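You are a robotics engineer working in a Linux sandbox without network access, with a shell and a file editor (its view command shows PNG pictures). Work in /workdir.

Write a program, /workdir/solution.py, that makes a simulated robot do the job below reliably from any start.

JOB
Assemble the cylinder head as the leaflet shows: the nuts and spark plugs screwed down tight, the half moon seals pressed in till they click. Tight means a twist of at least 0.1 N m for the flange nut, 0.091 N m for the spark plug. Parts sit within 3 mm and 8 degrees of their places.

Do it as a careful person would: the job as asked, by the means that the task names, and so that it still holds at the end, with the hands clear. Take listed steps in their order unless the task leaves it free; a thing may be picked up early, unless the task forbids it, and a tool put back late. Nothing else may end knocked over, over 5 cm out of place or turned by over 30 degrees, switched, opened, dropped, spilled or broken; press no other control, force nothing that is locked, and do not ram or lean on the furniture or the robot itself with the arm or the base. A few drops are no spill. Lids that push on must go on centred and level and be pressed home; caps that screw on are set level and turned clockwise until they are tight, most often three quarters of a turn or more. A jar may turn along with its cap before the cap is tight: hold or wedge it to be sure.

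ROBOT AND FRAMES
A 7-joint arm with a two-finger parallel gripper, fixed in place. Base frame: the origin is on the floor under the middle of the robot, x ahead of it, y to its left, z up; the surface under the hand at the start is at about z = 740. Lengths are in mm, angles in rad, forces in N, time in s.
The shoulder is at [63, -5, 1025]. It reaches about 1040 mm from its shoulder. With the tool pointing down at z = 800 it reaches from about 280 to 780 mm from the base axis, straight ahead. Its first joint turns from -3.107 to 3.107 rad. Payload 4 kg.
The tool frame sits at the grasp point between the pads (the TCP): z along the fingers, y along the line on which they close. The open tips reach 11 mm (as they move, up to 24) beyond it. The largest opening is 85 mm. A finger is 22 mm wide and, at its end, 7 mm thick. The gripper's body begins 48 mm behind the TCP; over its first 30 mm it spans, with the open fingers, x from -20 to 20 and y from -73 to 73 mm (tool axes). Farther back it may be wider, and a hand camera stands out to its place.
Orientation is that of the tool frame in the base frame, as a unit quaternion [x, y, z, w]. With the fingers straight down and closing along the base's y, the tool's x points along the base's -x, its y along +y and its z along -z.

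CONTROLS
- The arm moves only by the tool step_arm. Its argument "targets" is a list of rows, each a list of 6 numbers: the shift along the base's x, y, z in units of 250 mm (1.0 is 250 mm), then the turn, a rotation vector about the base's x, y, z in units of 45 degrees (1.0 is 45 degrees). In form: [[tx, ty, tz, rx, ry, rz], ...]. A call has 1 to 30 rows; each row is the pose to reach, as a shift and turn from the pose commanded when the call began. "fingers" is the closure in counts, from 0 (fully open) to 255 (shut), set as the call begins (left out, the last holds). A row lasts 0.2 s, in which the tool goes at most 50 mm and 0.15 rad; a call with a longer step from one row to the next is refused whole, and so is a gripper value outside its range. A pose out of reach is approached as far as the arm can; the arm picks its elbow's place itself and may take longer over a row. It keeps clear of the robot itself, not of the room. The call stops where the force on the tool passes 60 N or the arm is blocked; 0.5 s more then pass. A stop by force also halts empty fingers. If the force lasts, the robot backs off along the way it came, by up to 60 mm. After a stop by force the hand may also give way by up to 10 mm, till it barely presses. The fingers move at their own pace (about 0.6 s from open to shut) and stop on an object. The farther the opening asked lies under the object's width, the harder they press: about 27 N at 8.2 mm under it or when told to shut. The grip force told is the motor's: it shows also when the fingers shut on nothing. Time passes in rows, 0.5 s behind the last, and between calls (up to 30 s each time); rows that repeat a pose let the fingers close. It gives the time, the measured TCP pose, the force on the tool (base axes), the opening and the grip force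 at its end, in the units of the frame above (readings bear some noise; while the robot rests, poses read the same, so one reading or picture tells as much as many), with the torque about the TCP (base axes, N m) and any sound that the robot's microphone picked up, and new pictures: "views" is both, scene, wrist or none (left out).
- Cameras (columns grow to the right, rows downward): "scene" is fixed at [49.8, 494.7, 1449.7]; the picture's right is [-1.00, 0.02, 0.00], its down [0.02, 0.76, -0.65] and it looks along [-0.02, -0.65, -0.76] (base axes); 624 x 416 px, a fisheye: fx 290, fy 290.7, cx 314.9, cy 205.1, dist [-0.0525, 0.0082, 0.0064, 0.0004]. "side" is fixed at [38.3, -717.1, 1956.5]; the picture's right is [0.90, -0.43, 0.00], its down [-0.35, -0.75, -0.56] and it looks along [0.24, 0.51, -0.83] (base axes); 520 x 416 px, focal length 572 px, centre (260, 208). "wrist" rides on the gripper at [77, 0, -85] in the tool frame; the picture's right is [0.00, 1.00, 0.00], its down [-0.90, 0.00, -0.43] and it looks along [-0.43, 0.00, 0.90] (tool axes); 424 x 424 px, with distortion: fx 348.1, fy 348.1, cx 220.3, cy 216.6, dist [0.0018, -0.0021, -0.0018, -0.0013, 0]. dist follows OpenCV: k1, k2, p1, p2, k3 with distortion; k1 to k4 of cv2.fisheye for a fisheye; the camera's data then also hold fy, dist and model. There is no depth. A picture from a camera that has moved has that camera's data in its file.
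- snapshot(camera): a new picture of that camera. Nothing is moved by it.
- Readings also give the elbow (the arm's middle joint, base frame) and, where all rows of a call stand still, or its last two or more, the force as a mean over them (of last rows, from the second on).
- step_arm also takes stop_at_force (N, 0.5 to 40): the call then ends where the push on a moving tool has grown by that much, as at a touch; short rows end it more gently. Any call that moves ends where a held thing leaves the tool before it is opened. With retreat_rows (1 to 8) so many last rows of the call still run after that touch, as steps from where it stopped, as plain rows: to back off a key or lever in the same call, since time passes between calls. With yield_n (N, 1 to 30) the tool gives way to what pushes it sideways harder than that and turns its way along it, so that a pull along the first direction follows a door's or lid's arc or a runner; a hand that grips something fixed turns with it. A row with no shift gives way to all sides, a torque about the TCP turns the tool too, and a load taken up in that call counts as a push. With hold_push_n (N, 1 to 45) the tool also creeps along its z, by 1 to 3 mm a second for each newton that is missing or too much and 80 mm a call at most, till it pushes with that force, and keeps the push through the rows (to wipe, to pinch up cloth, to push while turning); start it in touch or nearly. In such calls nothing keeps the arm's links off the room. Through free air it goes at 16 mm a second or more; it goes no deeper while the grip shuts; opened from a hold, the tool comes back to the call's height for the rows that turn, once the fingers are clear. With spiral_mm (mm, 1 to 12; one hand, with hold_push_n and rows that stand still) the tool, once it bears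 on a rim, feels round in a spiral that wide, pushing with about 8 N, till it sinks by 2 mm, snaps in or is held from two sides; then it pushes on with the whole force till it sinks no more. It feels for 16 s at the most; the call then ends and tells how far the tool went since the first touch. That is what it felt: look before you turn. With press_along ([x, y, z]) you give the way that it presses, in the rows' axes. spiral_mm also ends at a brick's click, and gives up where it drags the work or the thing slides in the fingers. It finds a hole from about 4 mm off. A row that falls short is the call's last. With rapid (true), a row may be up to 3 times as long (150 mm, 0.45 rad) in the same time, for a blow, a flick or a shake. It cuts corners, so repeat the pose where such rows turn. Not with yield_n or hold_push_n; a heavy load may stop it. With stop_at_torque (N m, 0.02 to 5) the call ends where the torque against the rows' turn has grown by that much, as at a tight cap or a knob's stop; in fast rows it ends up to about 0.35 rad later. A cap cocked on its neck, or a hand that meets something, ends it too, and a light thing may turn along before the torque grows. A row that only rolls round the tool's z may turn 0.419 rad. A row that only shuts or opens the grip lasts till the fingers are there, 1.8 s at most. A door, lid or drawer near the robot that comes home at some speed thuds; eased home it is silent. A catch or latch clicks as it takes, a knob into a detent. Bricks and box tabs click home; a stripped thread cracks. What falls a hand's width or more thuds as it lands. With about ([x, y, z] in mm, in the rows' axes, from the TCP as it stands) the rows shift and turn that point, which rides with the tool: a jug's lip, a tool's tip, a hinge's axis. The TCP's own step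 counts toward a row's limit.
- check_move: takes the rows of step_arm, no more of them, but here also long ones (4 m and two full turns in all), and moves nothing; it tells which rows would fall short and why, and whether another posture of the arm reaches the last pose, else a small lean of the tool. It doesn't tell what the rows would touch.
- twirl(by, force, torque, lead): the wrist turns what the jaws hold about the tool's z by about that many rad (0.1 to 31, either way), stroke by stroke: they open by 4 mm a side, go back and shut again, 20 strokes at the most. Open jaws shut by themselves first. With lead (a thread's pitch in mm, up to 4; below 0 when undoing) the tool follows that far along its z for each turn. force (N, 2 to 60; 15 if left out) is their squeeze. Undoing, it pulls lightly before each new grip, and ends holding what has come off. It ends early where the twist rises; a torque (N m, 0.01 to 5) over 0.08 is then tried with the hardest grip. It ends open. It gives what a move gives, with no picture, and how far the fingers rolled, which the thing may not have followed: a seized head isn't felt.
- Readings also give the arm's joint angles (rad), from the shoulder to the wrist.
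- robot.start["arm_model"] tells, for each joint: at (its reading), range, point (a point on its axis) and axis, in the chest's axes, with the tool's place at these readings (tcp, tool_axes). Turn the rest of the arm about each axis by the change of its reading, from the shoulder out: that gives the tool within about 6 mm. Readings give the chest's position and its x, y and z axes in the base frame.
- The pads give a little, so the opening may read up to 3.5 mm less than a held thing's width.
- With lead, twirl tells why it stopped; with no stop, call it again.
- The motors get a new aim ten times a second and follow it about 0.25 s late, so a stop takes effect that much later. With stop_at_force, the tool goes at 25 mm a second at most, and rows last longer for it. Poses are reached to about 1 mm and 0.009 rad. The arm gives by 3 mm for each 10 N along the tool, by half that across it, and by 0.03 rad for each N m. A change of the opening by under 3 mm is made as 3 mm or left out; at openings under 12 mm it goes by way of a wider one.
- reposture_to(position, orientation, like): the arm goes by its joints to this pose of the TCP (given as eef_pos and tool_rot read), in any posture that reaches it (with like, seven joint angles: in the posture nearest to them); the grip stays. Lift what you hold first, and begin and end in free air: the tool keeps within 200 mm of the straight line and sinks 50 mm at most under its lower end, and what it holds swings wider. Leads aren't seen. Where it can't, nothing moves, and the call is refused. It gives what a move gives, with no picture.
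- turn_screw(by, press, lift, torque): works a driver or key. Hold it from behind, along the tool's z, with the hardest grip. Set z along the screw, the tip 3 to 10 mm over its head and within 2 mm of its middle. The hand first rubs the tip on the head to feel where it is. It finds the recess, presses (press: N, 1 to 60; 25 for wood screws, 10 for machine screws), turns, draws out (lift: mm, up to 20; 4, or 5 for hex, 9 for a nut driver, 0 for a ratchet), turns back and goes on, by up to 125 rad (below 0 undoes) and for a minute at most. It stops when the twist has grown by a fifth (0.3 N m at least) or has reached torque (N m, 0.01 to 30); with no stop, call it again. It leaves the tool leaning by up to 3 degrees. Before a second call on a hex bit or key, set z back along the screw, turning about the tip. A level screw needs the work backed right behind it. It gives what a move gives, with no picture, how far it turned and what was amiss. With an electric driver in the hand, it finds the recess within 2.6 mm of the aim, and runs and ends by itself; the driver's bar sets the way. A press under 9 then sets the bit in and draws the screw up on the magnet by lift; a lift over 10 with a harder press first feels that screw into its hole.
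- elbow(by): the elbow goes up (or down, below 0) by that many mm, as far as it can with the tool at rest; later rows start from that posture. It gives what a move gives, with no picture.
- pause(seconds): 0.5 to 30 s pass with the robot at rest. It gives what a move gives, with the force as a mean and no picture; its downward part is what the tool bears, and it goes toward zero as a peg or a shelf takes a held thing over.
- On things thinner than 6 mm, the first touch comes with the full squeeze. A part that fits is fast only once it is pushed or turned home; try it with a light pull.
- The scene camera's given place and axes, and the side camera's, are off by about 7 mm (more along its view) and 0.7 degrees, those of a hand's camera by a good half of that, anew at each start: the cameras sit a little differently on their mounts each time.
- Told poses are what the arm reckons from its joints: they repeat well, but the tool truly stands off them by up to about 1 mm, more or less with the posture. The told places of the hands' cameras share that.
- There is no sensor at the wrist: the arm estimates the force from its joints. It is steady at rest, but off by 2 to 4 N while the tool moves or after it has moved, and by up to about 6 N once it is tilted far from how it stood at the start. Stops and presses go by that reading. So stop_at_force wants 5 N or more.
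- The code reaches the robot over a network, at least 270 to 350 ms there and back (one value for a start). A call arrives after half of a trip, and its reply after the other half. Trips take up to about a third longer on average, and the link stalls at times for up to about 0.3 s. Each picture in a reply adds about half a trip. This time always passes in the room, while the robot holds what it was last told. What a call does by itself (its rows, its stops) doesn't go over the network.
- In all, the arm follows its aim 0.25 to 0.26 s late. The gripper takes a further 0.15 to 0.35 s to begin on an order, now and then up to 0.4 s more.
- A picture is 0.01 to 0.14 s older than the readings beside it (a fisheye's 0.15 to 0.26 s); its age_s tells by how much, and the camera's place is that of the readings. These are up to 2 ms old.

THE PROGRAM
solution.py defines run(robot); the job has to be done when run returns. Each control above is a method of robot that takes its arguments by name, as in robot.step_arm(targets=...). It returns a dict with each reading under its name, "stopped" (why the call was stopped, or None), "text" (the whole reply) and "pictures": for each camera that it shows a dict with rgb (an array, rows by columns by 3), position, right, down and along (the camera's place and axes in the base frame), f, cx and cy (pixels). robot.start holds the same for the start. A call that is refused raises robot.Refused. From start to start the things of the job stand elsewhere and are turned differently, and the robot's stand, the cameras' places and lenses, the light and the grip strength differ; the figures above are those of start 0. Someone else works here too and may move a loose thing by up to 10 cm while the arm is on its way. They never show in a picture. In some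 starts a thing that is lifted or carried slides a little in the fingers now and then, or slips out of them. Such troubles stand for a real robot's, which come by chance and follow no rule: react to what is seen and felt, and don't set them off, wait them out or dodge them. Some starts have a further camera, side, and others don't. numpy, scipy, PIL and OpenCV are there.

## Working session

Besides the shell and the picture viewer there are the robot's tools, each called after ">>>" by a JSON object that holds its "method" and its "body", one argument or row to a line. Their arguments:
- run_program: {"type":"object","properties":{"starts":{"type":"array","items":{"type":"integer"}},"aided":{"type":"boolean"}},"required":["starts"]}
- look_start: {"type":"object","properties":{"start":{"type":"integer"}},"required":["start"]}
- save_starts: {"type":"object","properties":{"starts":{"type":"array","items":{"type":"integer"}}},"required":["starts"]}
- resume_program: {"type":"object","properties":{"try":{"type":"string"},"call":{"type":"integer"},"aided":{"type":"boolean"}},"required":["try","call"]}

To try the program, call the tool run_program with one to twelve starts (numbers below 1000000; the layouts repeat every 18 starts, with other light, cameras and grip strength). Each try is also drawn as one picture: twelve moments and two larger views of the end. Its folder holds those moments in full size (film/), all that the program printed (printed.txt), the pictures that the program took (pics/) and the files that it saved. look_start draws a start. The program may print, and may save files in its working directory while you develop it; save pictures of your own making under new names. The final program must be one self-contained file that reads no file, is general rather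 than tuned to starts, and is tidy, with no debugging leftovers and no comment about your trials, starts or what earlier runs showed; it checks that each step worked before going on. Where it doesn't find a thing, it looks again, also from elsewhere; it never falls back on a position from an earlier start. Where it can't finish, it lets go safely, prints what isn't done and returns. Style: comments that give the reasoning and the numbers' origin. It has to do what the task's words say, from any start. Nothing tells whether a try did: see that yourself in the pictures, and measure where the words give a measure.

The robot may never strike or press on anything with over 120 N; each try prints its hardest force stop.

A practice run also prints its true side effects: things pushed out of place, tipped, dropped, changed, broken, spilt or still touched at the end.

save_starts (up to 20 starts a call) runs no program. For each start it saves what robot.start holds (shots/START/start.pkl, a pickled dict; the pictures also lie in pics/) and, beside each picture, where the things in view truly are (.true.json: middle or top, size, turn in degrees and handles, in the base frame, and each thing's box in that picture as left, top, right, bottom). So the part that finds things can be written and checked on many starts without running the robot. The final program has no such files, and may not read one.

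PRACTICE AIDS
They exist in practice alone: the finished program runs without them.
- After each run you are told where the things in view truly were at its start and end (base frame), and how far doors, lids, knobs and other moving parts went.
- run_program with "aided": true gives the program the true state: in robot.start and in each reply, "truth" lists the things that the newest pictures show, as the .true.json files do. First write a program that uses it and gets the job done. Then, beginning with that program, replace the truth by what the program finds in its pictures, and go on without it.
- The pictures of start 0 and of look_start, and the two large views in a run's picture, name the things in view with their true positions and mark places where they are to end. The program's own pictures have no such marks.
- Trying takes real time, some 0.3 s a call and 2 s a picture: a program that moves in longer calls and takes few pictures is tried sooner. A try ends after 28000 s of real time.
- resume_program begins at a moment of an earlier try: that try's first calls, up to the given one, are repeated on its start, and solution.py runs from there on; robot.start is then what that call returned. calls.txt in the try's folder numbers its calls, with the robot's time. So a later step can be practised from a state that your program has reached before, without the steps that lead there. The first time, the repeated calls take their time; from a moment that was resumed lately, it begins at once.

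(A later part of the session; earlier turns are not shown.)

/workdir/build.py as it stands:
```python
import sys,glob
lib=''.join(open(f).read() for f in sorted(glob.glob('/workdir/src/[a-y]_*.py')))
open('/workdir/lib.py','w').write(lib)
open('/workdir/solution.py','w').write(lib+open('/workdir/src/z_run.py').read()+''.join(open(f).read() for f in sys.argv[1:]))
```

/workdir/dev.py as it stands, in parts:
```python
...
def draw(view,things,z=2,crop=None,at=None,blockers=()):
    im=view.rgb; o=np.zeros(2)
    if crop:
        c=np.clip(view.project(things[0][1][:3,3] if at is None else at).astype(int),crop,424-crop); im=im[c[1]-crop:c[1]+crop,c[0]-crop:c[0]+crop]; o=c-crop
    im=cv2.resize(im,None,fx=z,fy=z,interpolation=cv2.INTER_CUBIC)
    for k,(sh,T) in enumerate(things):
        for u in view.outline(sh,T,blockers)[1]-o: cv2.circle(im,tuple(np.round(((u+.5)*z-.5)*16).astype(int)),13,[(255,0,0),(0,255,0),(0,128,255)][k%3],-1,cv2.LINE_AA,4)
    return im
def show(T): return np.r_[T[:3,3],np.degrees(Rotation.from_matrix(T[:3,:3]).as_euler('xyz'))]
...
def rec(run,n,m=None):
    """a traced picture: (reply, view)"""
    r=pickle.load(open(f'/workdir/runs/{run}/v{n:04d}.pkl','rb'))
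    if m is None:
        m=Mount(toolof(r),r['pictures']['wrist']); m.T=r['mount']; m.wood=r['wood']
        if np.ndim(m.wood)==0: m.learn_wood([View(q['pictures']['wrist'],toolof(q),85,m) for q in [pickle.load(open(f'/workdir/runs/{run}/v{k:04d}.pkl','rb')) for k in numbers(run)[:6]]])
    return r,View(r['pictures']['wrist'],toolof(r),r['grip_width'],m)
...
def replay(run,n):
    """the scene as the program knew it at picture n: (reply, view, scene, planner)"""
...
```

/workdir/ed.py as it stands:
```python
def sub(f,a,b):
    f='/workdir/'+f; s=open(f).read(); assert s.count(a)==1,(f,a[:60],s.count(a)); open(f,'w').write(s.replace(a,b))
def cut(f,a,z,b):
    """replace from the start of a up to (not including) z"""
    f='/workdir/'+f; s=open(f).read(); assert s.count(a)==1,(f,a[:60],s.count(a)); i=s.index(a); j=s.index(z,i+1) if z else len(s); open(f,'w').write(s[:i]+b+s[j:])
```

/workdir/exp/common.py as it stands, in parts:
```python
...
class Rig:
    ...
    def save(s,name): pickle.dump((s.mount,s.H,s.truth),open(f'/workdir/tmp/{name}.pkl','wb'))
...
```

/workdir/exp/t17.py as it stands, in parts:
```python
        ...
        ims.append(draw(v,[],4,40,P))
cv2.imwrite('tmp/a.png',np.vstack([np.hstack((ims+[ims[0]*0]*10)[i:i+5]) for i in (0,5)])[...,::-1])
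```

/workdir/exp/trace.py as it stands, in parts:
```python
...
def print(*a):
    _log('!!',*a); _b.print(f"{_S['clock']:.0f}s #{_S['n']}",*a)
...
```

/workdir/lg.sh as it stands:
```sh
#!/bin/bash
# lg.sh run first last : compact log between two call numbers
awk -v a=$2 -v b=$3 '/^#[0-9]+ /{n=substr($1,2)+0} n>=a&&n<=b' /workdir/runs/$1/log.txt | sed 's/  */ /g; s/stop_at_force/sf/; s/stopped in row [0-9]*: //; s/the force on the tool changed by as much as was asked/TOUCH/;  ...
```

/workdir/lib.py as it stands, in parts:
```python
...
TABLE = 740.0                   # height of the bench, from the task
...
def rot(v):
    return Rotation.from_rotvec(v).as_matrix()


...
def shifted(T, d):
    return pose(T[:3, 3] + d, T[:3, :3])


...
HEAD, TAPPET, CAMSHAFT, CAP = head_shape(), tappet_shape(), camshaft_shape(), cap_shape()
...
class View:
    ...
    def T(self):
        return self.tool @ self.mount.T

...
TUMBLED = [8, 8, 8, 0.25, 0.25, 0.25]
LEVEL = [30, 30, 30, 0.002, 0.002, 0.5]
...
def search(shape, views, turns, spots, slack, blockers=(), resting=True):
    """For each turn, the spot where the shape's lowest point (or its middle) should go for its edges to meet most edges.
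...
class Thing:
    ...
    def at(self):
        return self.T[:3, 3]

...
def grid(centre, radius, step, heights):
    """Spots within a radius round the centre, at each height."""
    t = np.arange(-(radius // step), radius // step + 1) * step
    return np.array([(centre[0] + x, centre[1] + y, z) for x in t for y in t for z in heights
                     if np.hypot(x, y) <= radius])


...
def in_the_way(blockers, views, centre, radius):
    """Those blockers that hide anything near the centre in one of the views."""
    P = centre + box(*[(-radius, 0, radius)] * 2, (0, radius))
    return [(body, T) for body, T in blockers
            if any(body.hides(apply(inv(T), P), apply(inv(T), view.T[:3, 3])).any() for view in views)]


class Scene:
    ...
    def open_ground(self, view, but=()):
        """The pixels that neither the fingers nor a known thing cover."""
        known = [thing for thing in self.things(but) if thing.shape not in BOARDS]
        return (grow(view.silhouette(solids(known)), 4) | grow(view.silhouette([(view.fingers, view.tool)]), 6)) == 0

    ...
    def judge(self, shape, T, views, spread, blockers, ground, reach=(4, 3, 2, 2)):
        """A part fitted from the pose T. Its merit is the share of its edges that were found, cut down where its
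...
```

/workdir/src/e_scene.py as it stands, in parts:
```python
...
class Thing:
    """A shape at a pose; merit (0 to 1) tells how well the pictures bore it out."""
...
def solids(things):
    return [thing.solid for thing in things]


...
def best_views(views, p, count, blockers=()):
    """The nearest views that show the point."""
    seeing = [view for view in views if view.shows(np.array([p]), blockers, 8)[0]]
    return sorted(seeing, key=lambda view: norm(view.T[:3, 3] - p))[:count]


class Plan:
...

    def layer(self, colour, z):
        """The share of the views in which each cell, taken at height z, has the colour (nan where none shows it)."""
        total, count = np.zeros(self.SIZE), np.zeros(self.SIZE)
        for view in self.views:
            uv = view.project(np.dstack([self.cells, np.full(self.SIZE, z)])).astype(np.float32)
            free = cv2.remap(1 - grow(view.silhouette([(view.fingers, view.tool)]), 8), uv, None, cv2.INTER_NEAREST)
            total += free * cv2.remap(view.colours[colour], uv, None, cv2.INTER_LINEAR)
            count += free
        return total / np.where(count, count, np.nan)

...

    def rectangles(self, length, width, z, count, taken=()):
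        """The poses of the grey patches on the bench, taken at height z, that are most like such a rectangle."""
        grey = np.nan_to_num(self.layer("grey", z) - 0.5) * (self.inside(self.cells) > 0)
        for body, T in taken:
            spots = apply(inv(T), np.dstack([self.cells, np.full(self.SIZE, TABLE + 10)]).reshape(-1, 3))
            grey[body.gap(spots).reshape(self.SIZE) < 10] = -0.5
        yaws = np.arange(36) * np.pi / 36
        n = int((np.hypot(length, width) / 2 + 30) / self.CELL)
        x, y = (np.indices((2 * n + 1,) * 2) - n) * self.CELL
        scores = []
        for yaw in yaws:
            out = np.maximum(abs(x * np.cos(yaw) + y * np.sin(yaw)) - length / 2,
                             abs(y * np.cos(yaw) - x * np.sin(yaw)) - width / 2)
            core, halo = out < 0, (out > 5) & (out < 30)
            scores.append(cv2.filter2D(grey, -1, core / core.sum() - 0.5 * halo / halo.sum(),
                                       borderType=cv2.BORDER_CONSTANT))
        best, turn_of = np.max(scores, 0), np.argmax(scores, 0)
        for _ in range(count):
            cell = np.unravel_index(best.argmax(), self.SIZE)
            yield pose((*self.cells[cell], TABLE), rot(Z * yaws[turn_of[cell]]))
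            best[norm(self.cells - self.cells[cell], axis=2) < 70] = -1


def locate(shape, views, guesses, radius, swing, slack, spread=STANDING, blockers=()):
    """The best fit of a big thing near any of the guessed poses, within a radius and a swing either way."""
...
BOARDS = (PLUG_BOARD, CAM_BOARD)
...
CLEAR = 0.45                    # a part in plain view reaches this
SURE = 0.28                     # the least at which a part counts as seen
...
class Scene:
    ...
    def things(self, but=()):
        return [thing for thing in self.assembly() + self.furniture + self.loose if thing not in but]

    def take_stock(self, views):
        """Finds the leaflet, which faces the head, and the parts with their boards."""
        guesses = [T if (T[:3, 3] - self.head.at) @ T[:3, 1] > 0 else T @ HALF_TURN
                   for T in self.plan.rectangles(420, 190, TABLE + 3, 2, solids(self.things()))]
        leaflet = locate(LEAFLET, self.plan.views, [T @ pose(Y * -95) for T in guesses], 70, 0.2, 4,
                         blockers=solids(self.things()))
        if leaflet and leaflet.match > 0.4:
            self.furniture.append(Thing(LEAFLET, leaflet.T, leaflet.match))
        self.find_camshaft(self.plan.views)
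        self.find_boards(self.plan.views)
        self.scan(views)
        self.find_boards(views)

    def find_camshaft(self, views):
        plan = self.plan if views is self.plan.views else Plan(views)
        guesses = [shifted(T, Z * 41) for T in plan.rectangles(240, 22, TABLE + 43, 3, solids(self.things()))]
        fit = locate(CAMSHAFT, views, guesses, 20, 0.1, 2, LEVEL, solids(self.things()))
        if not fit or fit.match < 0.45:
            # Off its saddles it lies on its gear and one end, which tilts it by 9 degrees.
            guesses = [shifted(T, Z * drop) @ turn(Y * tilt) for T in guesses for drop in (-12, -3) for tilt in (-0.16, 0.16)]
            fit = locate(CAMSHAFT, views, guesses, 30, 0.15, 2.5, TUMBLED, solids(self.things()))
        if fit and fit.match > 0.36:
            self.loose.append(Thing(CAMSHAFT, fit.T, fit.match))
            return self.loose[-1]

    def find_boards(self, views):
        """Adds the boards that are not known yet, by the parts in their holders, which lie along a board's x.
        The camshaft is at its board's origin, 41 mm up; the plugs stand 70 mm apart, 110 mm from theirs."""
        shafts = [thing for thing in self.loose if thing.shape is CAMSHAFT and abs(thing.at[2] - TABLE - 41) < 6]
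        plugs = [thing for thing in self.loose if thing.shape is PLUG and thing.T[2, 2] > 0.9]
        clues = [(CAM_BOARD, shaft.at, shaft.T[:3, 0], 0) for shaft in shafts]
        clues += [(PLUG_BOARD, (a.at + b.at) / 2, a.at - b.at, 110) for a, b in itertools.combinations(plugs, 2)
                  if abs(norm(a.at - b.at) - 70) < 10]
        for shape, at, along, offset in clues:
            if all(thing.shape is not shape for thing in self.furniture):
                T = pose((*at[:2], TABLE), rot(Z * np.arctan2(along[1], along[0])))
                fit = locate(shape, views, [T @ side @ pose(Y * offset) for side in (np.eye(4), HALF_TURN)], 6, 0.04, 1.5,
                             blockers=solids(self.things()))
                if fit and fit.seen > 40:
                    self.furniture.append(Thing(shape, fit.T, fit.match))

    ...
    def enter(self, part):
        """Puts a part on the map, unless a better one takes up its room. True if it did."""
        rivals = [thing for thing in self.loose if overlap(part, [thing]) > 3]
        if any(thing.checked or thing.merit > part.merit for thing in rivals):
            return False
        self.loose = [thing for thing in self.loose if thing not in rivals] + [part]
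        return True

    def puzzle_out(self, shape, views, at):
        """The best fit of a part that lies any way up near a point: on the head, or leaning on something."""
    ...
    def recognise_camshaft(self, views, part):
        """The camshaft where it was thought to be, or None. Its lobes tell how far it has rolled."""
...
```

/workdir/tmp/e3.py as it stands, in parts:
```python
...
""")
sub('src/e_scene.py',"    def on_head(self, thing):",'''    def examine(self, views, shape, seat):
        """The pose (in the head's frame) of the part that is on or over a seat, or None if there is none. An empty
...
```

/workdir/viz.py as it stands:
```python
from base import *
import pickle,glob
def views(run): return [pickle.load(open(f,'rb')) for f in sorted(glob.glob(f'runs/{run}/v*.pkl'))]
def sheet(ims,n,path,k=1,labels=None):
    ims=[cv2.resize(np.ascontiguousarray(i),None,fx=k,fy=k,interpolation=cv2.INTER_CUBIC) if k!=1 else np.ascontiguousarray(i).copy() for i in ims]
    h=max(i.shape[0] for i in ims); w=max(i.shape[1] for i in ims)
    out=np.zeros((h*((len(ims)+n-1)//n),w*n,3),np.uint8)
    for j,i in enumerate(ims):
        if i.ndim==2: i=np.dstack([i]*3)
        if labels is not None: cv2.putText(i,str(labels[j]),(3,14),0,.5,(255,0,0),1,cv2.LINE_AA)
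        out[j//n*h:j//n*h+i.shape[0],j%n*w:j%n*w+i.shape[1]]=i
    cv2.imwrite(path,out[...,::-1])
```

>>> {"method": "run_program", "body": {
  "starts": [8,10,11,12,15,17],
  "aided": true
}}

```text
start 8: the program ran to its end; ended at 443 s after 114 calls; force stops 0; side effects: none; picture: runs/017_start8/film.png
truly, at the start (base frame, mm): cylinder head middle [370.0, 342.0, 803.0], turned -57.0 degrees; bucket tappet middle [146.0, 565.0, 761.0], turned -124.0 degrees; bucket tappet middle [205.0, 523.0, 761.0], turned -45.0 degrees; bucket tappet middle [202.0, 619.0, 761.0], turned -45.0 degrees; bucket tappet middle [231.0, 567.0, 761.0], turned 75.0 degrees; camshaft middle [590.0, 187.0, 781.0], turned 45.0 degrees; cam bearing cap middle [718.0, 87.0, 756.0], turned 18.0 degrees; cam bearing cap middle [683.0, -8.0, 749.0], turned 133.0 degrees; flange nut middle [651.0, 156.0, 754.0], turned -45.0 degrees; flange nut middle [784.0, 187.0, 754.0], turned 47.0 degrees; flange nut middle [463.0, 149.0, 745.0], turned 53.0 degrees; flange nut middle [752.0, 218.0, 754.0], turned -17.0 degrees; spark plug middle [103.0, 520.0, 782.0], turned -45.0 degrees; spark plug middle [152.0, 470.0, 782.0], turned -45.0 degrees; half moon seal middle [474.0, 445.0, 749.0], turned 32.0 degrees; half moon seal middle [27.0, 550.0, 749.0], turned -180.0 degrees
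truly, at the end (base frame, mm): cylinder head middle [370.0, 342.0, 803.0], turned -57.0 degrees; bucket tappet middle [447.0, 269.0, 813.0], turned -78.0 degrees; bucket tappet middle [365.0, 395.0, 813.0], turned 8.0 degrees; bucket tappet middle [334.0, 442.0, 813.0], turned 4.0 degrees; bucket tappet middle [416.0, 316.0, 813.0], turned 129.0 degrees; camshaft middle [590.0, 188.0, 781.0], turned 45.0 degrees; cam bearing cap middle [718.0, 87.0, 756.0], turned 18.0 degrees; cam bearing cap middle [683.0, -8.0, 749.0], turned 133.0 degrees; flange nut middle [650.0, 156.0, 754.0], turned -45.0 degrees; flange nut middle [784.0, 187.0, 754.0], turned 47.0 degrees; flange nut middle [463.0, 149.0, 745.0], turned 53.0 degrees; flange nut middle [751.0, 219.0, 754.0], turned -17.0 degrees; spark plug middle [103.0, 520.0, 782.0], turned -45.0 degrees; spark plug middle [152.0, 470.0, 782.0], turned -45.0 degrees; half moon seal middle [474.0, 445.0, 749.0], turned 32.0 degrees; half moon seal middle [27.0, 550.0, 749.0], turned -180.0 degrees
269s #77 Trying again: the camshaft slipped out of the jaws.
433s #113 Not finished: no camshaft is to be found. Still to fit: 1 x camshaft, 2 x bearing cap, 4 x flange nut, 2 x half moon seal, 2 x spark plug.
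442s #114 end

start 10: the program ran to its end; ended at 1884 s after 302 calls; force stops 0; side effects: none; picture: runs/017_start10/film.png
truly, at the start (base frame, mm): cylinder head middle [464.0, 230.0, 803.0], turned -49.0 degrees; bucket tappet middle [256.0, 477.0, 761.0], turned -51.0 degrees; bucket tappet middle [300.0, 422.0, 761.0], turned -51.0 degrees; bucket tappet middle [307.0, 518.0, 761.0], turned -51.0 degrees; bucket tappet middle [351.0, 463.0, 761.0], turned -51.0 degrees; camshaft middle [696.0, 81.0, 781.0], turned 45.0 degrees; cam bearing cap middle [544.0, 25.0, 749.0], turned 115.0 degrees; cam bearing cap middle [885.0, 130.0, 749.0], turned 45.0 degrees; flange nut middle [750.0, 6.0, 754.0], turned 105.0 degrees; flange nut middle [680.0, -24.0, 754.0], turned 84.0 degrees; flange nut middle [652.0, -138.0, 745.0], turned -30.0 degrees; flange nut middle [729.0, -149.0, 745.0], turned 23.0 degrees; spark plug middle [198.0, 430.0, 782.0], turned -51.0 degrees; spark plug middle [242.0, 375.0, 782.0], turned -51.0 degrees; half moon seal middle [390.0, 547.0, 758.0], turned -107.0 degrees; half moon seal middle [362.0, 599.0, 758.0], turned -10.0 degrees
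truly, at the end (base frame, mm): cylinder head middle [464.0, 230.0, 803.0], turned -49.0 degrees; bucket tappet middle [514.0, 210.0, 813.0], turned -164.0 degrees; bucket tappet middle [414.0, 324.0, 813.0], turned 25.0 degrees; bucket tappet middle [551.0, 169.0, 813.0], turned -161.0 degrees; bucket tappet middle [452.0, 281.0, 813.0], turned -161.0 degrees; camshaft middle [482.0, 246.0, 838.0], turned 131.0 degrees; cam bearing cap middle [433.0, 302.0, 847.0], turned 131.0 degrees; cam bearing cap middle [532.0, 189.0, 847.0], turned -49.0 degrees; flange nut middle [551.0, 206.0, 862.0], turned 89.0 degrees; flange nut middle [513.0, 173.0, 862.0], turned 89.0 degrees; flange nut middle [452.0, 319.0, 862.0], turned -30.0 degrees; flange nut middle [414.0, 286.0, 862.0], turned 29.0 degrees; spark plug middle [457.0, 144.0, 827.0], turned -104.0 degrees; spark plug middle [378.0, 234.0, 827.0], turned -76.0 degrees; half moon seal middle [582.0, 132.0, 830.0], turned -49.0 degrees; half moon seal middle [383.0, 359.0, 830.0], turned -48.0 degrees
1882s #301 The cylinder head is assembled.
1884s #302 end

start 11: the program ran to its end; ended at 1748 s after 278 calls; force stops 0; side effects: none; picture: runs/017_start11/film.png
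truly, at the start (base frame, mm): cylinder head middle [403.0, 346.0, 803.0], turned -45.0 degrees; bucket tappet middle [164.0, 567.0, 761.0], turned -55.0 degrees; bucket tappet middle [205.0, 510.0, 761.0], turned -55.0 degrees; bucket tappet middle [217.0, 605.0, 761.0], turned -55.0 degrees; bucket tappet middle [234.0, 547.0, 761.0], turned -31.0 degrees; camshaft middle [590.0, 187.0, 781.0], turned 45.0 degrees; cam bearing cap middle [290.0, 257.0, 749.0], turned -39.0 degrees; cam bearing cap middle [749.0, -2.0, 749.0], turned 53.0 degrees; flange nut middle [659.0, 178.0, 754.0], turned 160.0 degrees; flange nut middle [545.0, -5.0, 745.0], turned 78.0 degrees; flange nut middle [690.0, -38.0, 745.0], turned 102.0 degrees; flange nut middle [567.0, 375.0, 745.0], turned -170.0 degrees; spark plug middle [103.0, 524.0, 782.0], turned -55.0 degrees; spark plug middle [144.0, 467.0, 782.0], turned -55.0 degrees; half moon seal middle [234.0, 460.0, 752.0], turned -143.0 degrees; half moon seal middle [170.0, 343.0, 749.0], turned -131.0 degrees
truly, at the end (base frame, mm): cylinder head middle [403.0, 346.0, 803.0], turned -45.0 degrees; bucket tappet middle [453.0, 330.0, 813.0], turned -179.0 degrees; bucket tappet middle [347.0, 437.0, 813.0], turned 10.0 degrees; bucket tappet middle [387.0, 396.0, 813.0], turned 9.0 degrees; bucket tappet middle [493.0, 291.0, 813.0], turned -142.0 degrees; camshaft middle [419.0, 364.0, 838.0], turned 135.0 degrees; cam bearing cap middle [367.0, 417.0, 847.0], turned -45.0 degrees; cam bearing cap middle [473.0, 311.0, 847.0], turned -45.0 degrees; flange nut middle [349.0, 399.0, 862.0], turned -146.0 degrees; flange nut middle [455.0, 293.0, 862.0], turned 33.0 degrees; flange nut middle [385.0, 434.0, 862.0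], turned 153.0 degrees; flange nut middle [491.0, 328.0, 862.0], turned 153.0 degrees; spark plug middle [317.0, 345.0, 827.0], turned -99.0 degrees; spark plug middle [402.0, 260.0, 827.0], turned -100.0 degrees; half moon seal middle [527.0, 257.0, 830.0], turned 135.0 degrees; half moon seal middle [313.0, 470.0, 830.0], turned 135.0 degrees
1746s #277 The cylinder head is assembled.
1748s #278 end

start 12: the program ran to its end; ended at 1750 s after 280 calls; force stops 0; side effects: none; picture: runs/017_start12/film.png
truly, at the start (base frame, mm): cylinder head middle [341.0, 354.0, 803.0], turned -45.0 degrees; bucket tappet middle [86.0, 573.0, 761.0], turned -47.0 degrees; bucket tappet middle [145.0, 529.0, 761.0], turned 7.0 degrees; bucket tappet middle [133.0, 617.0, 761.0], turned -47.0 degrees; bucket tappet middle [181.0, 566.0, 761.0], turned -47.0 degrees; camshaft middle [520.0, 187.0, 781.0], turned 45.0 degrees; cam bearing cap middle [585.0, -13.0, 749.0], turned -119.0 degrees; cam bearing cap middle [632.0, 67.0, 755.0], turned -130.0 degrees; flange nut middle [567.0, 110.0, 754.0], turned -145.0 degrees; flange nut middle [546.0, -54.0, 745.0], turned -25.0 degrees; flange nut middle [522.0, 374.0, 745.0], turned -109.0 degrees; flange nut middle [449.0, 16.0, 745.0], turned -89.0 degrees; spark plug middle [32.0, 521.0, 782.0], turned -47.0 degrees; spark plug middle [80.0, 470.0, 782.0], turned -47.0 degrees; half moon seal middle [217.0, 708.0, 750.0], turned -25.0 degrees; half moon seal middle [158.0, 346.0, 749.0], turned -121.0 degrees
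truly, at the end (base frame, mm): cylinder head middle [341.0, 354.0, 803.0], turned -45.0 degrees; bucket tappet middle [324.0, 404.0, 813.0], turned -2.0 degrees; bucket tappet middle [391.0, 338.0, 813.0], turned 65.0 degrees; bucket tappet middle [431.0, 299.0, 813.0], turned -177.0 degrees; bucket tappet middle [285.0, 443.0, 813.0], turned 16.0 degrees; camshaft middle [358.0, 370.0, 838.0], turned 135.0 degrees; cam bearing cap middle [411.0, 318.0, 847.0], turned -45.0 degrees; cam bearing cap middle [304.0, 424.0, 847.0], turned -45.0 degrees; flange nut middle [393.0, 300.0, 862.0], turned -144.0 degrees; flange nut middle [287.0, 406.0, 862.0], turned 35.0 degrees; flange nut middle [322.0, 441.0, 862.0], turned -86.0 degrees; flange nut middle [429.0, 336.0, 862.0], turned -89.0 degrees; spark plug middle [255.0, 352.0, 827.0], turned -67.0 degrees; spark plug middle [340.0, 267.0, 827.0], turned -69.0 degrees; half moon seal middle [465.0, 265.0, 830.0], turned -44.0 degrees; half moon seal middle [250.0, 477.0, 830.0], turned 135.0 degrees
1748s #279 The cylinder head is assembled.
1750s #280 end

start 15: the program ran to its end; ended at 1737 s after 279 calls; force stops 0; side effects: none; picture: runs/017_start15/film.png
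truly, at the start (base frame, mm): cylinder head middle [439.0, 294.0, 803.0], turned -47.0 degrees; bucket tappet middle [214.0, 527.0, 761.0], turned -100.0 degrees; bucket tappet middle [240.0, 488.0, 761.0], turned -45.0 degrees; bucket tappet middle [237.0, 583.0, 761.0], turned -45.0 degrees; bucket tappet middle [286.0, 534.0, 761.0], turned -45.0 degrees; camshaft middle [624.0, 151.0, 781.0], turned 47.0 degrees; cam bearing cap middle [677.0, -41.0, 749.0], turned 65.0 degrees; cam bearing cap middle [765.0, 129.0, 758.0], turned -134.0 degrees; flange nut middle [706.0, 134.0, 754.0], turned 133.0 degrees; flange nut middle [427.0, 123.0, 745.0], turned 137.0 degrees; flange nut middle [619.0, 27.0, 754.0], turned 57.0 degrees; flange nut middle [859.0, 175.0, 745.0], turned -70.0 degrees; spark plug middle [138.0, 484.0, 782.0], turned -45.0 degrees; spark plug middle [187.0, 435.0, 782.0], turned -45.0 degrees; half moon seal middle [213.0, 353.0, 749.0], turned 22.0 degrees; half moon seal middle [489.0, 461.0, 749.0], turned -129.0 degrees
truly, at the end (base frame, mm): cylinder head middle [439.0, 294.0, 803.0], turned -47.0 degrees; bucket tappet middle [488.0, 276.0, 813.0], turned 140.0 degrees; bucket tappet middle [526.0, 235.0, 813.0], turned -164.0 degrees; bucket tappet middle [387.0, 387.0, 813.0], turned 20.0 degrees; bucket tappet middle [425.0, 345.0, 813.0], turned 28.0 degrees; camshaft middle [456.0, 311.0, 838.0], turned 133.0 degrees; cam bearing cap middle [406.0, 366.0, 847.0], turned 133.0 degrees; cam bearing cap middle [507.0, 256.0, 847.0], turned 133.0 degrees; flange nut middle [424.0, 383.0, 862.0], turned -149.0 degrees; flange nut middle [526.0, 272.0, 862.0], turned 90.0 degrees; flange nut middle [489.0, 238.0, 862.0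], turned 33.0 degrees; flange nut middle [387.0, 349.0, 862.0], turned 32.0 degrees; spark plug middle [353.0, 296.0, 827.0], turned -71.0 degrees; spark plug middle [434.0, 208.0, 827.0], turned -73.0 degrees; half moon seal middle [354.0, 422.0, 830.0], turned -48.0 degrees; half moon seal middle [559.0, 199.0, 830.0], turned -47.0 degrees
1735s #278 The cylinder head is assembled.
1737s #279 end

start 17: the program ran to its end; ended at 1807 s after 294 calls; force stops 0; side effects: none; picture: runs/017_start17/film.png
truly, at the start (base frame, mm): cylinder head middle [375.0, -184.0, 803.0], turned -82.0 degrees; bucket tappet middle [355.0, 138.0, 761.0], turned 163.0 degrees; bucket tappet middle [369.0, 74.0, 761.0], turned -85.0 degrees; bucket tappet middle [427.0, 150.0, 761.0], turned -85.0 degrees; bucket tappet middle [426.0, 75.0, 761.0], turned 132.0 degrees; camshaft middle [400.0, -435.0, 781.0], turned 0.0 degrees; cam bearing cap middle [233.0, -311.0, 749.0], turned -1.0 degrees; cam bearing cap middle [450.0, -636.0, 749.0], turned 135.0 degrees; flange nut middle [420.0, -500.0, 754.0], turned -90.0 degrees; flange nut middle [519.0, -573.0, 754.0], turned -64.0 degrees; flange nut middle [276.0, -533.0, 754.0], turned -159.0 degrees; flange nut middle [368.0, -557.0, 754.0], turned 37.0 degrees; spark plug middle [288.0, 137.0, 782.0], turned -85.0 degrees; spark plug middle [295.0, 67.0, 782.0], turned -85.0 degrees; half moon seal middle [411.0, 219.0, 748.0], turned 153.0 degrees; half moon seal middle [532.0, 231.0, 749.0], turned 173.0 degrees
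truly, at the end (base frame, mm): cylinder head middle [375.0, -184.0, 803.0], turned -82.0 degrees; bucket tappet middle [413.0, -282.0, 813.0], turned 48.0 degrees; bucket tappet middle [385.0, -79.0, 813.0], turned -180.0 degrees; bucket tappet middle [392.0, -134.0, 813.0], turned 178.0 degrees; bucket tappet middle [405.0, -227.0, 813.0], turned 44.0 degrees; camshaft middle [399.0, -180.0, 838.0], turned 98.0 degrees; cam bearing cap middle [388.0, -106.0, 847.0], turned -82.0 degrees; cam bearing cap middle [409.0, -255.0, 847.0], turned 98.0 degrees; flange nut middle [384.0, -258.0, 862.0], turned -102.0 degrees; flange nut middle [434.0, -251.0, 862.0], turned -26.0 degrees; flange nut middle [413.0, -103.0, 862.0], turned -123.0 degrees; flange nut middle [363.0, -110.0, 862.0], turned 59.0 degrees; spark plug middle [322.0, -252.0, 827.0], turned -163.0 degrees; spark plug middle [305.0, -133.0, 827.0], turned -106.0 degrees; half moon seal middle [420.0, -330.0, 830.0], turned 98.0 degrees; half moon seal middle [378.0, -31.0, 830.0], turned 98.0 degrees
1804s #293 The cylinder head is assembled.
1807s #294 end
```

```bash
cd /workdir && ./lg.sh 017_start8 70 114 200
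```

```text
#70 248s look_from_above<portray 5 [51.1 50. 238.7] F [-0.7 0.4 0.2] w 84.9 PIC
#71 252s look_from_above<portray 14 [109.5 -14.1 248.7] F [-0.4 -1.3 0.2] w 84.9 PIC
#72 254s go<look<find 6 [294.1 50. 201.5] F [-1.1 -0.4 -0.9] w 84.9 PIC
#73 259s go<look<find 17 [249.9 127.1 202.9] F [0.9 -0.2 0.9] w 84.9 PIC
 review: was camshaft [590.8 187. 779.8 -0. 0.1 44.9] m0.59 TRUE d=[-0.8 -0. 1.2] yaw 45.0 tilt 0 
 now camshaft [590.1 187.4 780.3 -0.2 0.2 45.1] m0.58 TRUE d=[-0.1 -0.4 0.7] yaw 45.0 tilt 0
 direct: (array([0. , 0. , 36.4, -180. , 0. , -90.]), 16)
#74 263s go<reach_for<pick 11 {'fingers': 207} [249.1 76.4 97.2] F [-1.2 -0.5 1.6] w 16.3 PIC
 fit reach_for camshaft n1 d=[-0. 0.3 0. 0.2 -0.1 0.] m0.59 seen263
#75 266s reach_for<pick 9 {'sf': 8} [249.4 76.1 52.] F [-1.4 -0.4 0.2] w 16.3 
#76 267s jaws<pick 1 {'fingers': 255} [249.3 76.1 52.] F [-1.6 0.2 0.1] w 6.0 PIC
 in_hand: [-0.2 0.1 0.1 0.1 -0.4 -0.1] m0.52 TRUE d=[-0.1 -0.4 0.7] yaw 45.0 tilt 0
#77 269s pick 3 [249.3 76.3 82.7] F [-0.6 0.9 1.1] w 0.0 the held thing left the tool
!! Trying again: the camshaft slipped out of the jaws.
#78 270s recover 2 [249.4 76. 113.6] F [-0.4 0.1 0.4] w 0.0 
#79 273s go<look<search_near 9 [269.8 145.3 216.1] F [0.1 0.1 0.7] w 85.1 PIC
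#80 277s go<look<search_near 17 [178.9 59.6 218.2] F [-0.3 -0.3 -0.5] w 85.1 PIC
 seek: False
#81 286s look_from_above<portray<search_head 8 [-105.8 -41.8 247.6] F [0.8 -0. 0.3] w 85.1 PIC
#82 290s look_from_above<portray<search_head 15 [-70.5 -22.3 255.6] F [-0.6 -0.7 -1.1] w 85.1 PIC
#83 292s look_from_above<portray<search_head 5 [50.4 49.2 238.6] F [-0.6 -0.6 -0.9] w 85.1 PIC
#84 296s look_from_above<portray<search_head 14 [110.2 -14.6 247.7] F [-0.3 -0.1 -0.6] w 85.1 PIC
 scan: tappet [111.2 482.2 762.7 90.7 0. 142.3] m0.35 TRUE d=[222.8 -40.2 50.3] yaw 4.0 tilt 0
 seek: False
 mark_change: camshaft [590.3 240.2 754.1 0. 0. 0.] m0.14 TRUE d=[-0.3 -52.2 26.9] yaw 45.0 tilt 21
#85 311s look_from_above<sweep<search_bench 25 [-227.7 -360.9 279.1] F [-2.7 -0.4 0.] w 85.1 PIC
#86 314s look_from_above<sweep<search_bench 8 [-116.9 -194.2 279.4] F [-0.5 -0.3 0.3] w 85.1 PIC
#87 317s look_from_above<sweep<search_bench 8 [65.5 -111.7 279.8] F [-0.4 0.6 0.5] w 85.1 PIC
#88 319s look_from_above<sweep<search_bench 8 [263.5 -137.8 279.2] F [-1.2 0. 0.4] w 85.1 PIC
#89 322s look_from_above<sweep<search_bench 8 [417.5 -265.7 279.] F [-0.6 1. -0.7] w 85.1 PIC
#90 325s look_from_above<sweep<search_bench 10 [565.4 -2.3 277.8] F [-1. -0.6 -0.4] w 85.1 PIC
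#91 328s look_from_above<sweep<search_bench 10 [315.6 146.4 278.] F [-2.3 1.4 -0.1] w 85.1 PIC
#92 331s look_from_above<sweep<search_bench 10 [25.2 169. 278.] F [-1.1 -0.4 1.6] w 85.1 PIC
#93 334s look_from_above<sweep<search_bench 10 [-245.8 64.7 278.5] F [0.2 -0. 2.] w 85.1 PIC
#94 337s look_from_above<sweep<search_bench 10 [-444.3 -149.9 277.2] F [-0.7 0.1 1.] w 85.1 PIC
 seek: False
#95 351s look_from_above<portray<search_head 10 [-104.5 -42.1 248.5] F [0.1 -1.1 -0.2] w 85.1 PIC
#96 355s look_from_above<portray<search_head 15 [-71.9 -22.9 255.1] F [-1. -0.8 0.4] w 85.1 PIC
#97 357s look_from_above<portray<search_head 5 [50.9 49.4 239.] F [-0.2 0.2 0.] w 85.1 PIC
#98 361s look_from_above<portray<search_head 14 [110.5 -14.6 247.3] F [-0.9 -1.2 -0.1] w 85.1 PIC
 seek: False
 mark_change: camshaft [586.1 237.5 754.1 0. 0. 0.] m0.14 TRUE d=[3.9 -49.5 26.9] yaw 45.0 tilt 21
#99 380s look_from_above<sweep<search_bench 24 [-296.2 -403.2 309.1] F [-0.8 -0.8 1.1] w 85.1 
#100 382s look_from_above<sweep<search_bench 3 [-319.3 -427.6 268.] F [-0.3 -0.6 0.6] w 85.1 PIC
#101 384s look_from_above<sweep<search_bench 9 [-230. -201.7 267.5] F [-1.6 -0.3 0.4] w 85.1 PIC
#102 387s look_from_above<sweep<search_bench 9 [-34.6 -58.2 268.1] F [-0.2 0.2 0.9] w 85.1 PIC
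#103 390s look_from_above<sweep<search_bench 9 [206.6 -39.7 267.8] F [-0.3 0.4 0.6] w 85.1 PIC
#104 393s look_from_above<sweep<search_bench 9 [422.5 -152.6 267.5] F [-0.7 0.1 -0.9] w 85.1 PIC
#105 396s look_from_above<sweep<search_bench 8 [407.1 -1.8 270.7] F [0.6 -0.2 -0.1] w 85.1 PIC
#106 398s look_from_above<sweep<search_bench 9 [172.5 76.8 270.4] F [-1.4 0.2 -0.9] w 85.1 PIC
#107 401s look_from_above<sweep<search_bench 9 [-72.6 45.9 271.3] F [-0.3 -0.6 -0.] w 85.1 PIC
#108 404s look_from_above<sweep<search_bench 9 [-279.4 -90.8 270.] F [-1.2 -0.2 0.5] w 85.1 PIC
#109 407s look_from_above<sweep<search_bench 9 [-406. -303.8 270.7] F [-0.8 0.3 -0.5] w 85.1 PIC
 scan: half moon seal [-109.1 769.7 748.7 20.3 6.6 46.7] m0.39 TRUE d=[136.1 -219.7 0.3] yaw -180.0 tilt 0 bearing cap [530.3 123.9 768. 6.3 1.7 137.7] m0.30 TRUE d=[187.7 -36.9 -12.] yaw 18.0 tilt 12
 seek: False
#110 423s look_from_above<portray<search_head 11 [-104.9 -41.2 247.6] F [-2.8 -0.8 0.2] w 85.1 PIC
#111 427s look_from_above<portray<search_head 15 [-71.6 -22.4 255.3] F [-1.6 -0.5 0.1] w 85.1 PIC
#112 429s look_from_above<portray<search_head 5 [50.7 49.3 238.8] F [-1.4 0.1 0.2] w 85.1 PIC
#113 433s look_from_above<portray<search_head 14 [109.7 -14.4 248.3] F [-1.5 0.7 -0.1] w 85.1 PIC
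 seek: False
 mark_change: camshaft [586.1 237.5 754.1 0. 0. 0.] m0.13 TRUE d=[3.9 -49.5 26.9] yaw 45.0 tilt 21
!! Not finished: no camshaft is to be found. Still to fit: 1 x camshaft, 2 x bearing cap, 4 x flange nut, 2 x half moon seal, 2 x spark plug.
#114 442s withdraw 3 [109.9 -14.7 308.9] F [-1.9 -0.6 -0.1] w 85.1 
!! end
```

```bash
cd /workdir && grep -h "left the tool" runs/01*_start*/log.txt | sed 's/  */ /g' | cut -c1-150; grep -l "left the tool" runs/01*_start*/log.txt; grep -H "^!! Try\|^!! The .* not home" runs/01*_start*/log.txt | cut -c1-120 | sort | uniq -c | sort -k2 | head -60
```

```text
#195 657s go<set_in 17 [-369. -48.5 110.9] F [-0.3 -0.1 -1.8] w 0.0 PIC stopped in row 3: the held thing left the tool
#209 686s go<set_in 19 [-272. 34.2 151. ] F [-0.7 -0.6 -2. ] w 0.0 PIC heard: thud stopped in row 12: the held thing left the tool
#48 157s go<set_in 25 [-269.9 31. 157.1] F [ 1.4 -0.2 -0.2] w 15.6 PIC stopped in row 4: the held thing left the tool
#49 145s go<set_in 19 [-245. 36.9 149.1] F [ 0.3 -0.6 -0.4] w 15.9 PIC stopped in row 4: the held thing left the tool
#67 199s pick<fetch 3 [-311. 9.3 52.8] F [ 0.6 -0.9 0.2] w 15.7 stopped in row 3: the held thing left the tool
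#219 523s recover 3 [-269.8 5.4 74.1] F [-0.3 2.1 1.3] w 0.0 stopped in row 3: the held thing left the tool
#22 103s go<carry_to<set_in 22 [295.1 -91.9 58.6] F [-0.6 2.2 1.9] w 16.4 PIC stopped in row 1: the held thing left the tool
#87 314s go<put_down<recover 3 [-123.9 126.4 67.9] F [1.7 2.8 0.5] w 15.6 stopped in row 1: the held thing left the tool
#101 354s go<carry_to<set_in 23 [-225.7 -18.2 153.6] F [ 1.3 -0.6 -0.7] w 55.9 PIC heard: thud stopped in row 11: the held thing left the tool
#77 269s pick<fetch 3 [249.3 76.3 82.7] F [-0.6 0.9 1.1] w 0.0 stopped in row 3: the held thing left the tool
runs/011_start0/log.txt
runs/011_start13/log.txt
runs/011_start14/log.txt
runs/011_start5/log.txt
runs/011_start9/log.txt
runs/013_start4/log.txt
runs/014_start16/log.txt
runs/017_start8/log.txt
     13 runs/013_start1/log.txt:!! Trying again: a flange nut lies where the hand can't get at it.
     13 runs/013_start16/log.txt:!! Trying again: a flange nut lies where the hand can't get at it.
      1 runs/013_start16/log.txt:!! Trying again: the jaws did not shut on the tappet as they should.
     12 runs/013_start2/log.txt:!! The half moon seal is not home yet.
      1 runs/013_start3/log.txt:!! The flange nut is not home yet.
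      2 runs/013_start4/log.txt:!! The tappet is not home yet.
      1 runs/013_start4/log.txt:!! Trying again: a tappet lies where the hand can't get at it.
      9 runs/013_start4/log.txt:!! Trying again: the hand can't get to the tappet's place.
      2 runs/013_start4/log.txt:!! Trying again: the tappet slipped out of the jaws.
     12 runs/013_start6/log.txt:!! Trying again: no half moon seal is to be found.
      5 runs/014_start1/log.txt:!! The flange nut is not home yet.
     12 runs/014_start1/log.txt:!! Trying again: a flange nut lies where the hand can't get at it.
      2 runs/014_start1/log.txt:!! Trying again: the flange nut is no longer where it was.
      1 runs/014_start16/log.txt:!! Trying again: the bearing cap slipped out of the jaws.
      1 runs/014_start16/log.txt:!! Trying again: the jaws did not shut on the flange nut as they should.
     11 runs/014_start4/log.txt:!! Trying again: a bearing cap lies where the hand can't get at it.
      1 runs/014_start4/log.txt:!! Trying again: the jaws did not shut on the bearing cap as they should.
      1 runs/014_start6/log.txt:!! The flange nut is not home yet.
      1 runs/014_start6/log.txt:!! Trying again: a tappet lies where the hand can't get at it.
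      1 runs/014_start6/log.txt:!! Trying again: the bearing cap is no longer where it was.
      1 runs/014_start6/log.txt:!! Trying again: the cylinder head could not be measured.
      3 runs/014_start7/log.txt:!! Trying again: a tappet lies where the hand can't get at it.
     15 runs/014_start7/log.txt:!! Trying again: no tappet is to be found.
      2 runs/014_start7/log.txt:!! Trying again: the jaws did not shut on the half moon seal as they should.
      1 runs/014_start7/log.txt:!! Trying again: the tappet is no longer where it was.
      1 runs/017_start8/log.txt:!! Trying again: the camshaft slipped out of the jaws.
```

```bash
cd /workdir && for s in 10 11 12 15 17; do echo == $s; grep -c "restaging" runs/017_start$s/log.txt; grep "now None\|seek:\|mark_change\|puzzle_out" runs/017_start$s/log.txt | sed 's/  */ /g' | cut -c1-150; grep "in_hand" runs/017_start$s/log.txt | sed 's/  */ /g;s/\[ /[/' | awk '{z=$6+0; if (z>1||z<-1) print}' | cut -c1-140; done
```

```text
== 10
4
 in_hand (0.0s cpu): [-2.2 0.2 1.7 0.2 -3.2 0. ] m0.56 TRUE d=[0.9 -0.1 -0.6] yaw -41.0 tilt 90
 in_hand (0.0s cpu): [-1.4 0.1 1.3 0.2 -0.3 0. ] m0.48 TRUE d=[0.5 0. 0.1] yaw -29.0 tilt 8
 in_hand (0.0s cpu): [-1.4 0. 1.4 0.6 -0.5 0.1] m0.48 TRUE d=[0.1 -0.1 -0.1] yaw -49.0 tilt 2
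 in_hand (0.0s cpu): [-0.1 -0. -1.5 0. -0. -0.2] m0.60 TRUE d=[0.1 -0.4 0.3] yaw -108.0 tilt 6
 in_hand (0.0s cpu): [-0.1 -0. -1.4 0. 0.5 -0.6] m0.55 TRUE d=[0.3 0.5 0.9] yaw -49.0 tilt 1
== 11
2
 in_hand (0.0s cpu): [-0.1 0. -1.1 -0. -0.1 -0.1] m0.59 TRUE d=[-0.5 0.7 0.5] yaw 159.0 tilt 0
 in_hand (0.0s cpu): [3.2 0. -3.8 -0.2 -3.2 -0. ] m0.45 TRUE d=[0.1 0.1 0.4] yaw -109.0 tilt 7
 in_hand (0.0s cpu): [3.3 0. -3.8 0. -2.6 -0.1] m0.40 TRUE d=[-0.5 0.3 0.5] yaw 135.0 tilt 2
== 12
2
 in_hand (0.0s cpu): [-0.1 0.1 1.1 0. 1.2 -0. ] m0.41 TRUE d=[-0.3 0.3 0.3] yaw -121.0 tilt 1
 in_hand (0.0s cpu): [-0.1 0.1 1.2 0.2 1.1 0.2] m0.44 TRUE d=[1.3 0. 0.1] yaw 136.0 tilt 1
 in_hand (0.0s cpu): [-1.3 -0. 1.5 -0. 0.1 -0. ] m0.46 TRUE d=[0.8 -0. 0.3] yaw -25.0 tilt 29
== 15
2
== 17
3
 puzzle_out (1.3s cpu): [354.74 138.12 760.91] tappet [343.3 122. 755. 56.3 18.7 25.9] m0.18 TRUE d=[ 7.7 -59. 6. ] yaw 149.0 tilt 0
 now None
 now None
 in_hand (0.0s cpu): [-0.3 -0.1 -1.2 0.1 -1.7 0.1] m0.76 TRUE d=[0.1 -0.4 0.6] yaw -113.0 tilt 1
 in_hand (0.0s cpu): [0.1 0. -1.2 -0.1 -4. 0.1] m0.49 TRUE d=[0.2 0. 0.3] yaw 173.0 tilt 0
```

```bash
cd /workdir && cat > tmp/e4.py <<'EOF'
from ed import *
f='src/e_scene.py'
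sub(f,'''    def layer(self, colour, z):
        """The share of the views in which each cell, taken at height z, has the colour (nan where none shows it)."""
        total, count = np.zeros(self.SIZE), np.zeros(self.SIZE)
        for view in self.views:''','''    def layer(self, colour, z, views=None):
        """The share of the views in which each cell, taken at height z, has the colour (nan where none shows it)."""
        total, count = np.zeros(self.SIZE), np.zeros(self.SIZE)
        for view in views or self.views:''')
sub(f,"def rectangles(self, length, width, z, count, taken=()):","def rectangles(self, length, width, z, count, taken=(), views=None):")
sub(f,'self.layer("grey", z) - 0.5','self.layer("grey", z, views) - 0.5')
cut(f,'    def find_camshaft(self, views):','    def find_boards(','''    def find_camshaft(self, views):
        """Adds the camshaft, a long grey patch. It is sought level at the height of its saddles, then at any slant."""
        taken = solids(thing for thing in self.things() if thing.shape not in BOARDS)
        guesses = [shifted(T, Z * 41) for T in self.plan.rectangles(240, 22, TABLE + 43, 3, taken, views)]
        fit = locate(CAMSHAFT, views, guesses, 20, 0.1, 2, LEVEL, solids(self.things()))
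        found = [Thing(CAMSHAFT, fit.T, fit.match)] if fit else []
        if not fit or fit.match < CLEAR:
            found += [self.puzzle_out(CAMSHAFT, best_views(views, T[:3, 3], 3), T[:3, 3]) for T in guesses
                      if best_views(views, T[:3, 3], 1)]
        best = max(found, key=lambda thing: thing.merit, default=None)
        if best and best.merit > SURE + 0.05 and self.enter(best):
            self.find_boards(views)
            return best
        return None

''')
sub(f,'''        self.find_camshaft(self.plan.views)
        self.find_boards(self.plan.views)
''','''        self.find_camshaft(self.plan.views)
''')
EOF
./py tmp/e4.py; python build.py; cat > exp/t33.py <<'EOF'
from dev import *
run='017_start8'
for ns in ([79,80],[85,86,87,88,89,90,91,92,93,94]):
    r,v,sc,pl=replay(run,ns[-1]); V=[rec(run,n,v.mount)[1] for n in ns]
    t=time.time(); c=sc.find_camshaft(V); print(c and (show(c.T),c.merit),time.time()-t)
    t=time.time(); c=sc.puzzle_out(CAMSHAFT,best_views(V,c.at,3),c.at+[15,-10,5]); print(c and (show(c.T),c.merit),time.time()-t)
    print(show(sc.recognise_camshaft(best_views(V,c.at,2),c).T))
EOF
./py exp/t33.py
```

```text
(array([590.34, 187.88, 780.32,   0.01,  -0.04,  44.83]), np.float64(0.5166142735930535)) 3.678295135498047
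(array([ 583.97,  193.03,  792.76,   28.14,  -14.2 , -139.72]), np.float64(0.017033835865876507)) 8.611752986907959Traceback (most recent call last):
  File "/workdir/exp/t33.py", line 7, in <module>
    print(show(sc.recognise_camshaft(best_views(V,c.at,2),c).T))
               ^^^^^^^^^^^^^^^^^^^^^^^^^^^^^^^^^^^^^^^^^^^^^^^
AttributeError: 'NoneType' object has no attribute 'T'
```

```bash
cd /workdir && cat > exp/t33.py <<'EOF'
from dev import *
run='017_start8'
ns=[79,80]
r,v,sc,pl=replay(run,ns[-1]); V=[rec(run,n,v.mount)[1] for n in ns]
c=sc.find_camshaft(V); sc.loose.remove(c)
bl=in_the_way(solids(sc.things()),V,c.at,123); g=[sc.open_ground(w) for w in V]
print('true judge',sc.judge(CAMSHAFT,c.T,V,TUMBLED,bl,g,(8,5,3,2,2)).merit)
p=sc.puzzle_out(CAMSHAFT,V,c.at+[15,-10,5])
for slack in (5,3,2):
  print(slack,[round(s,2) for s,_ in search(CAMSHAFT,V,[c.T[:3,:3],p.T[:3,:3],c.T[:3,:3]@rot(X*1.5),c.T[:3,:3]@rot(Z*.05),c.T[:3,:3]@rot(Z*1)],grid(c.at,38,1.5*slack,c.at[2]+np.arange(-3,4)*7),slack,bl,False)])
from PIL import Image
Image.fromarray(np.hstack([draw(w,[(CAMSHAFT,c.T),(CAMSHAFT,p.T)],2) for w in V])).save('tmp/a.png')
EOF
./py exp/t33.py
```

```text
true judge 0.5776151142466724
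5 [np.float64(0.77), np.float64(0.79), np.float64(0.79), np.float64(0.72), np.float64(0.34)]
3 [np.float64(0.76), np.float64(0.79), np.float64(0.77), np.float64(0.67), np.float64(0.29)]
2 [np.float64(0.66), np.float64(0.71), np.float64(0.67), np.float64(0.53), np.float64(0.2)]
```

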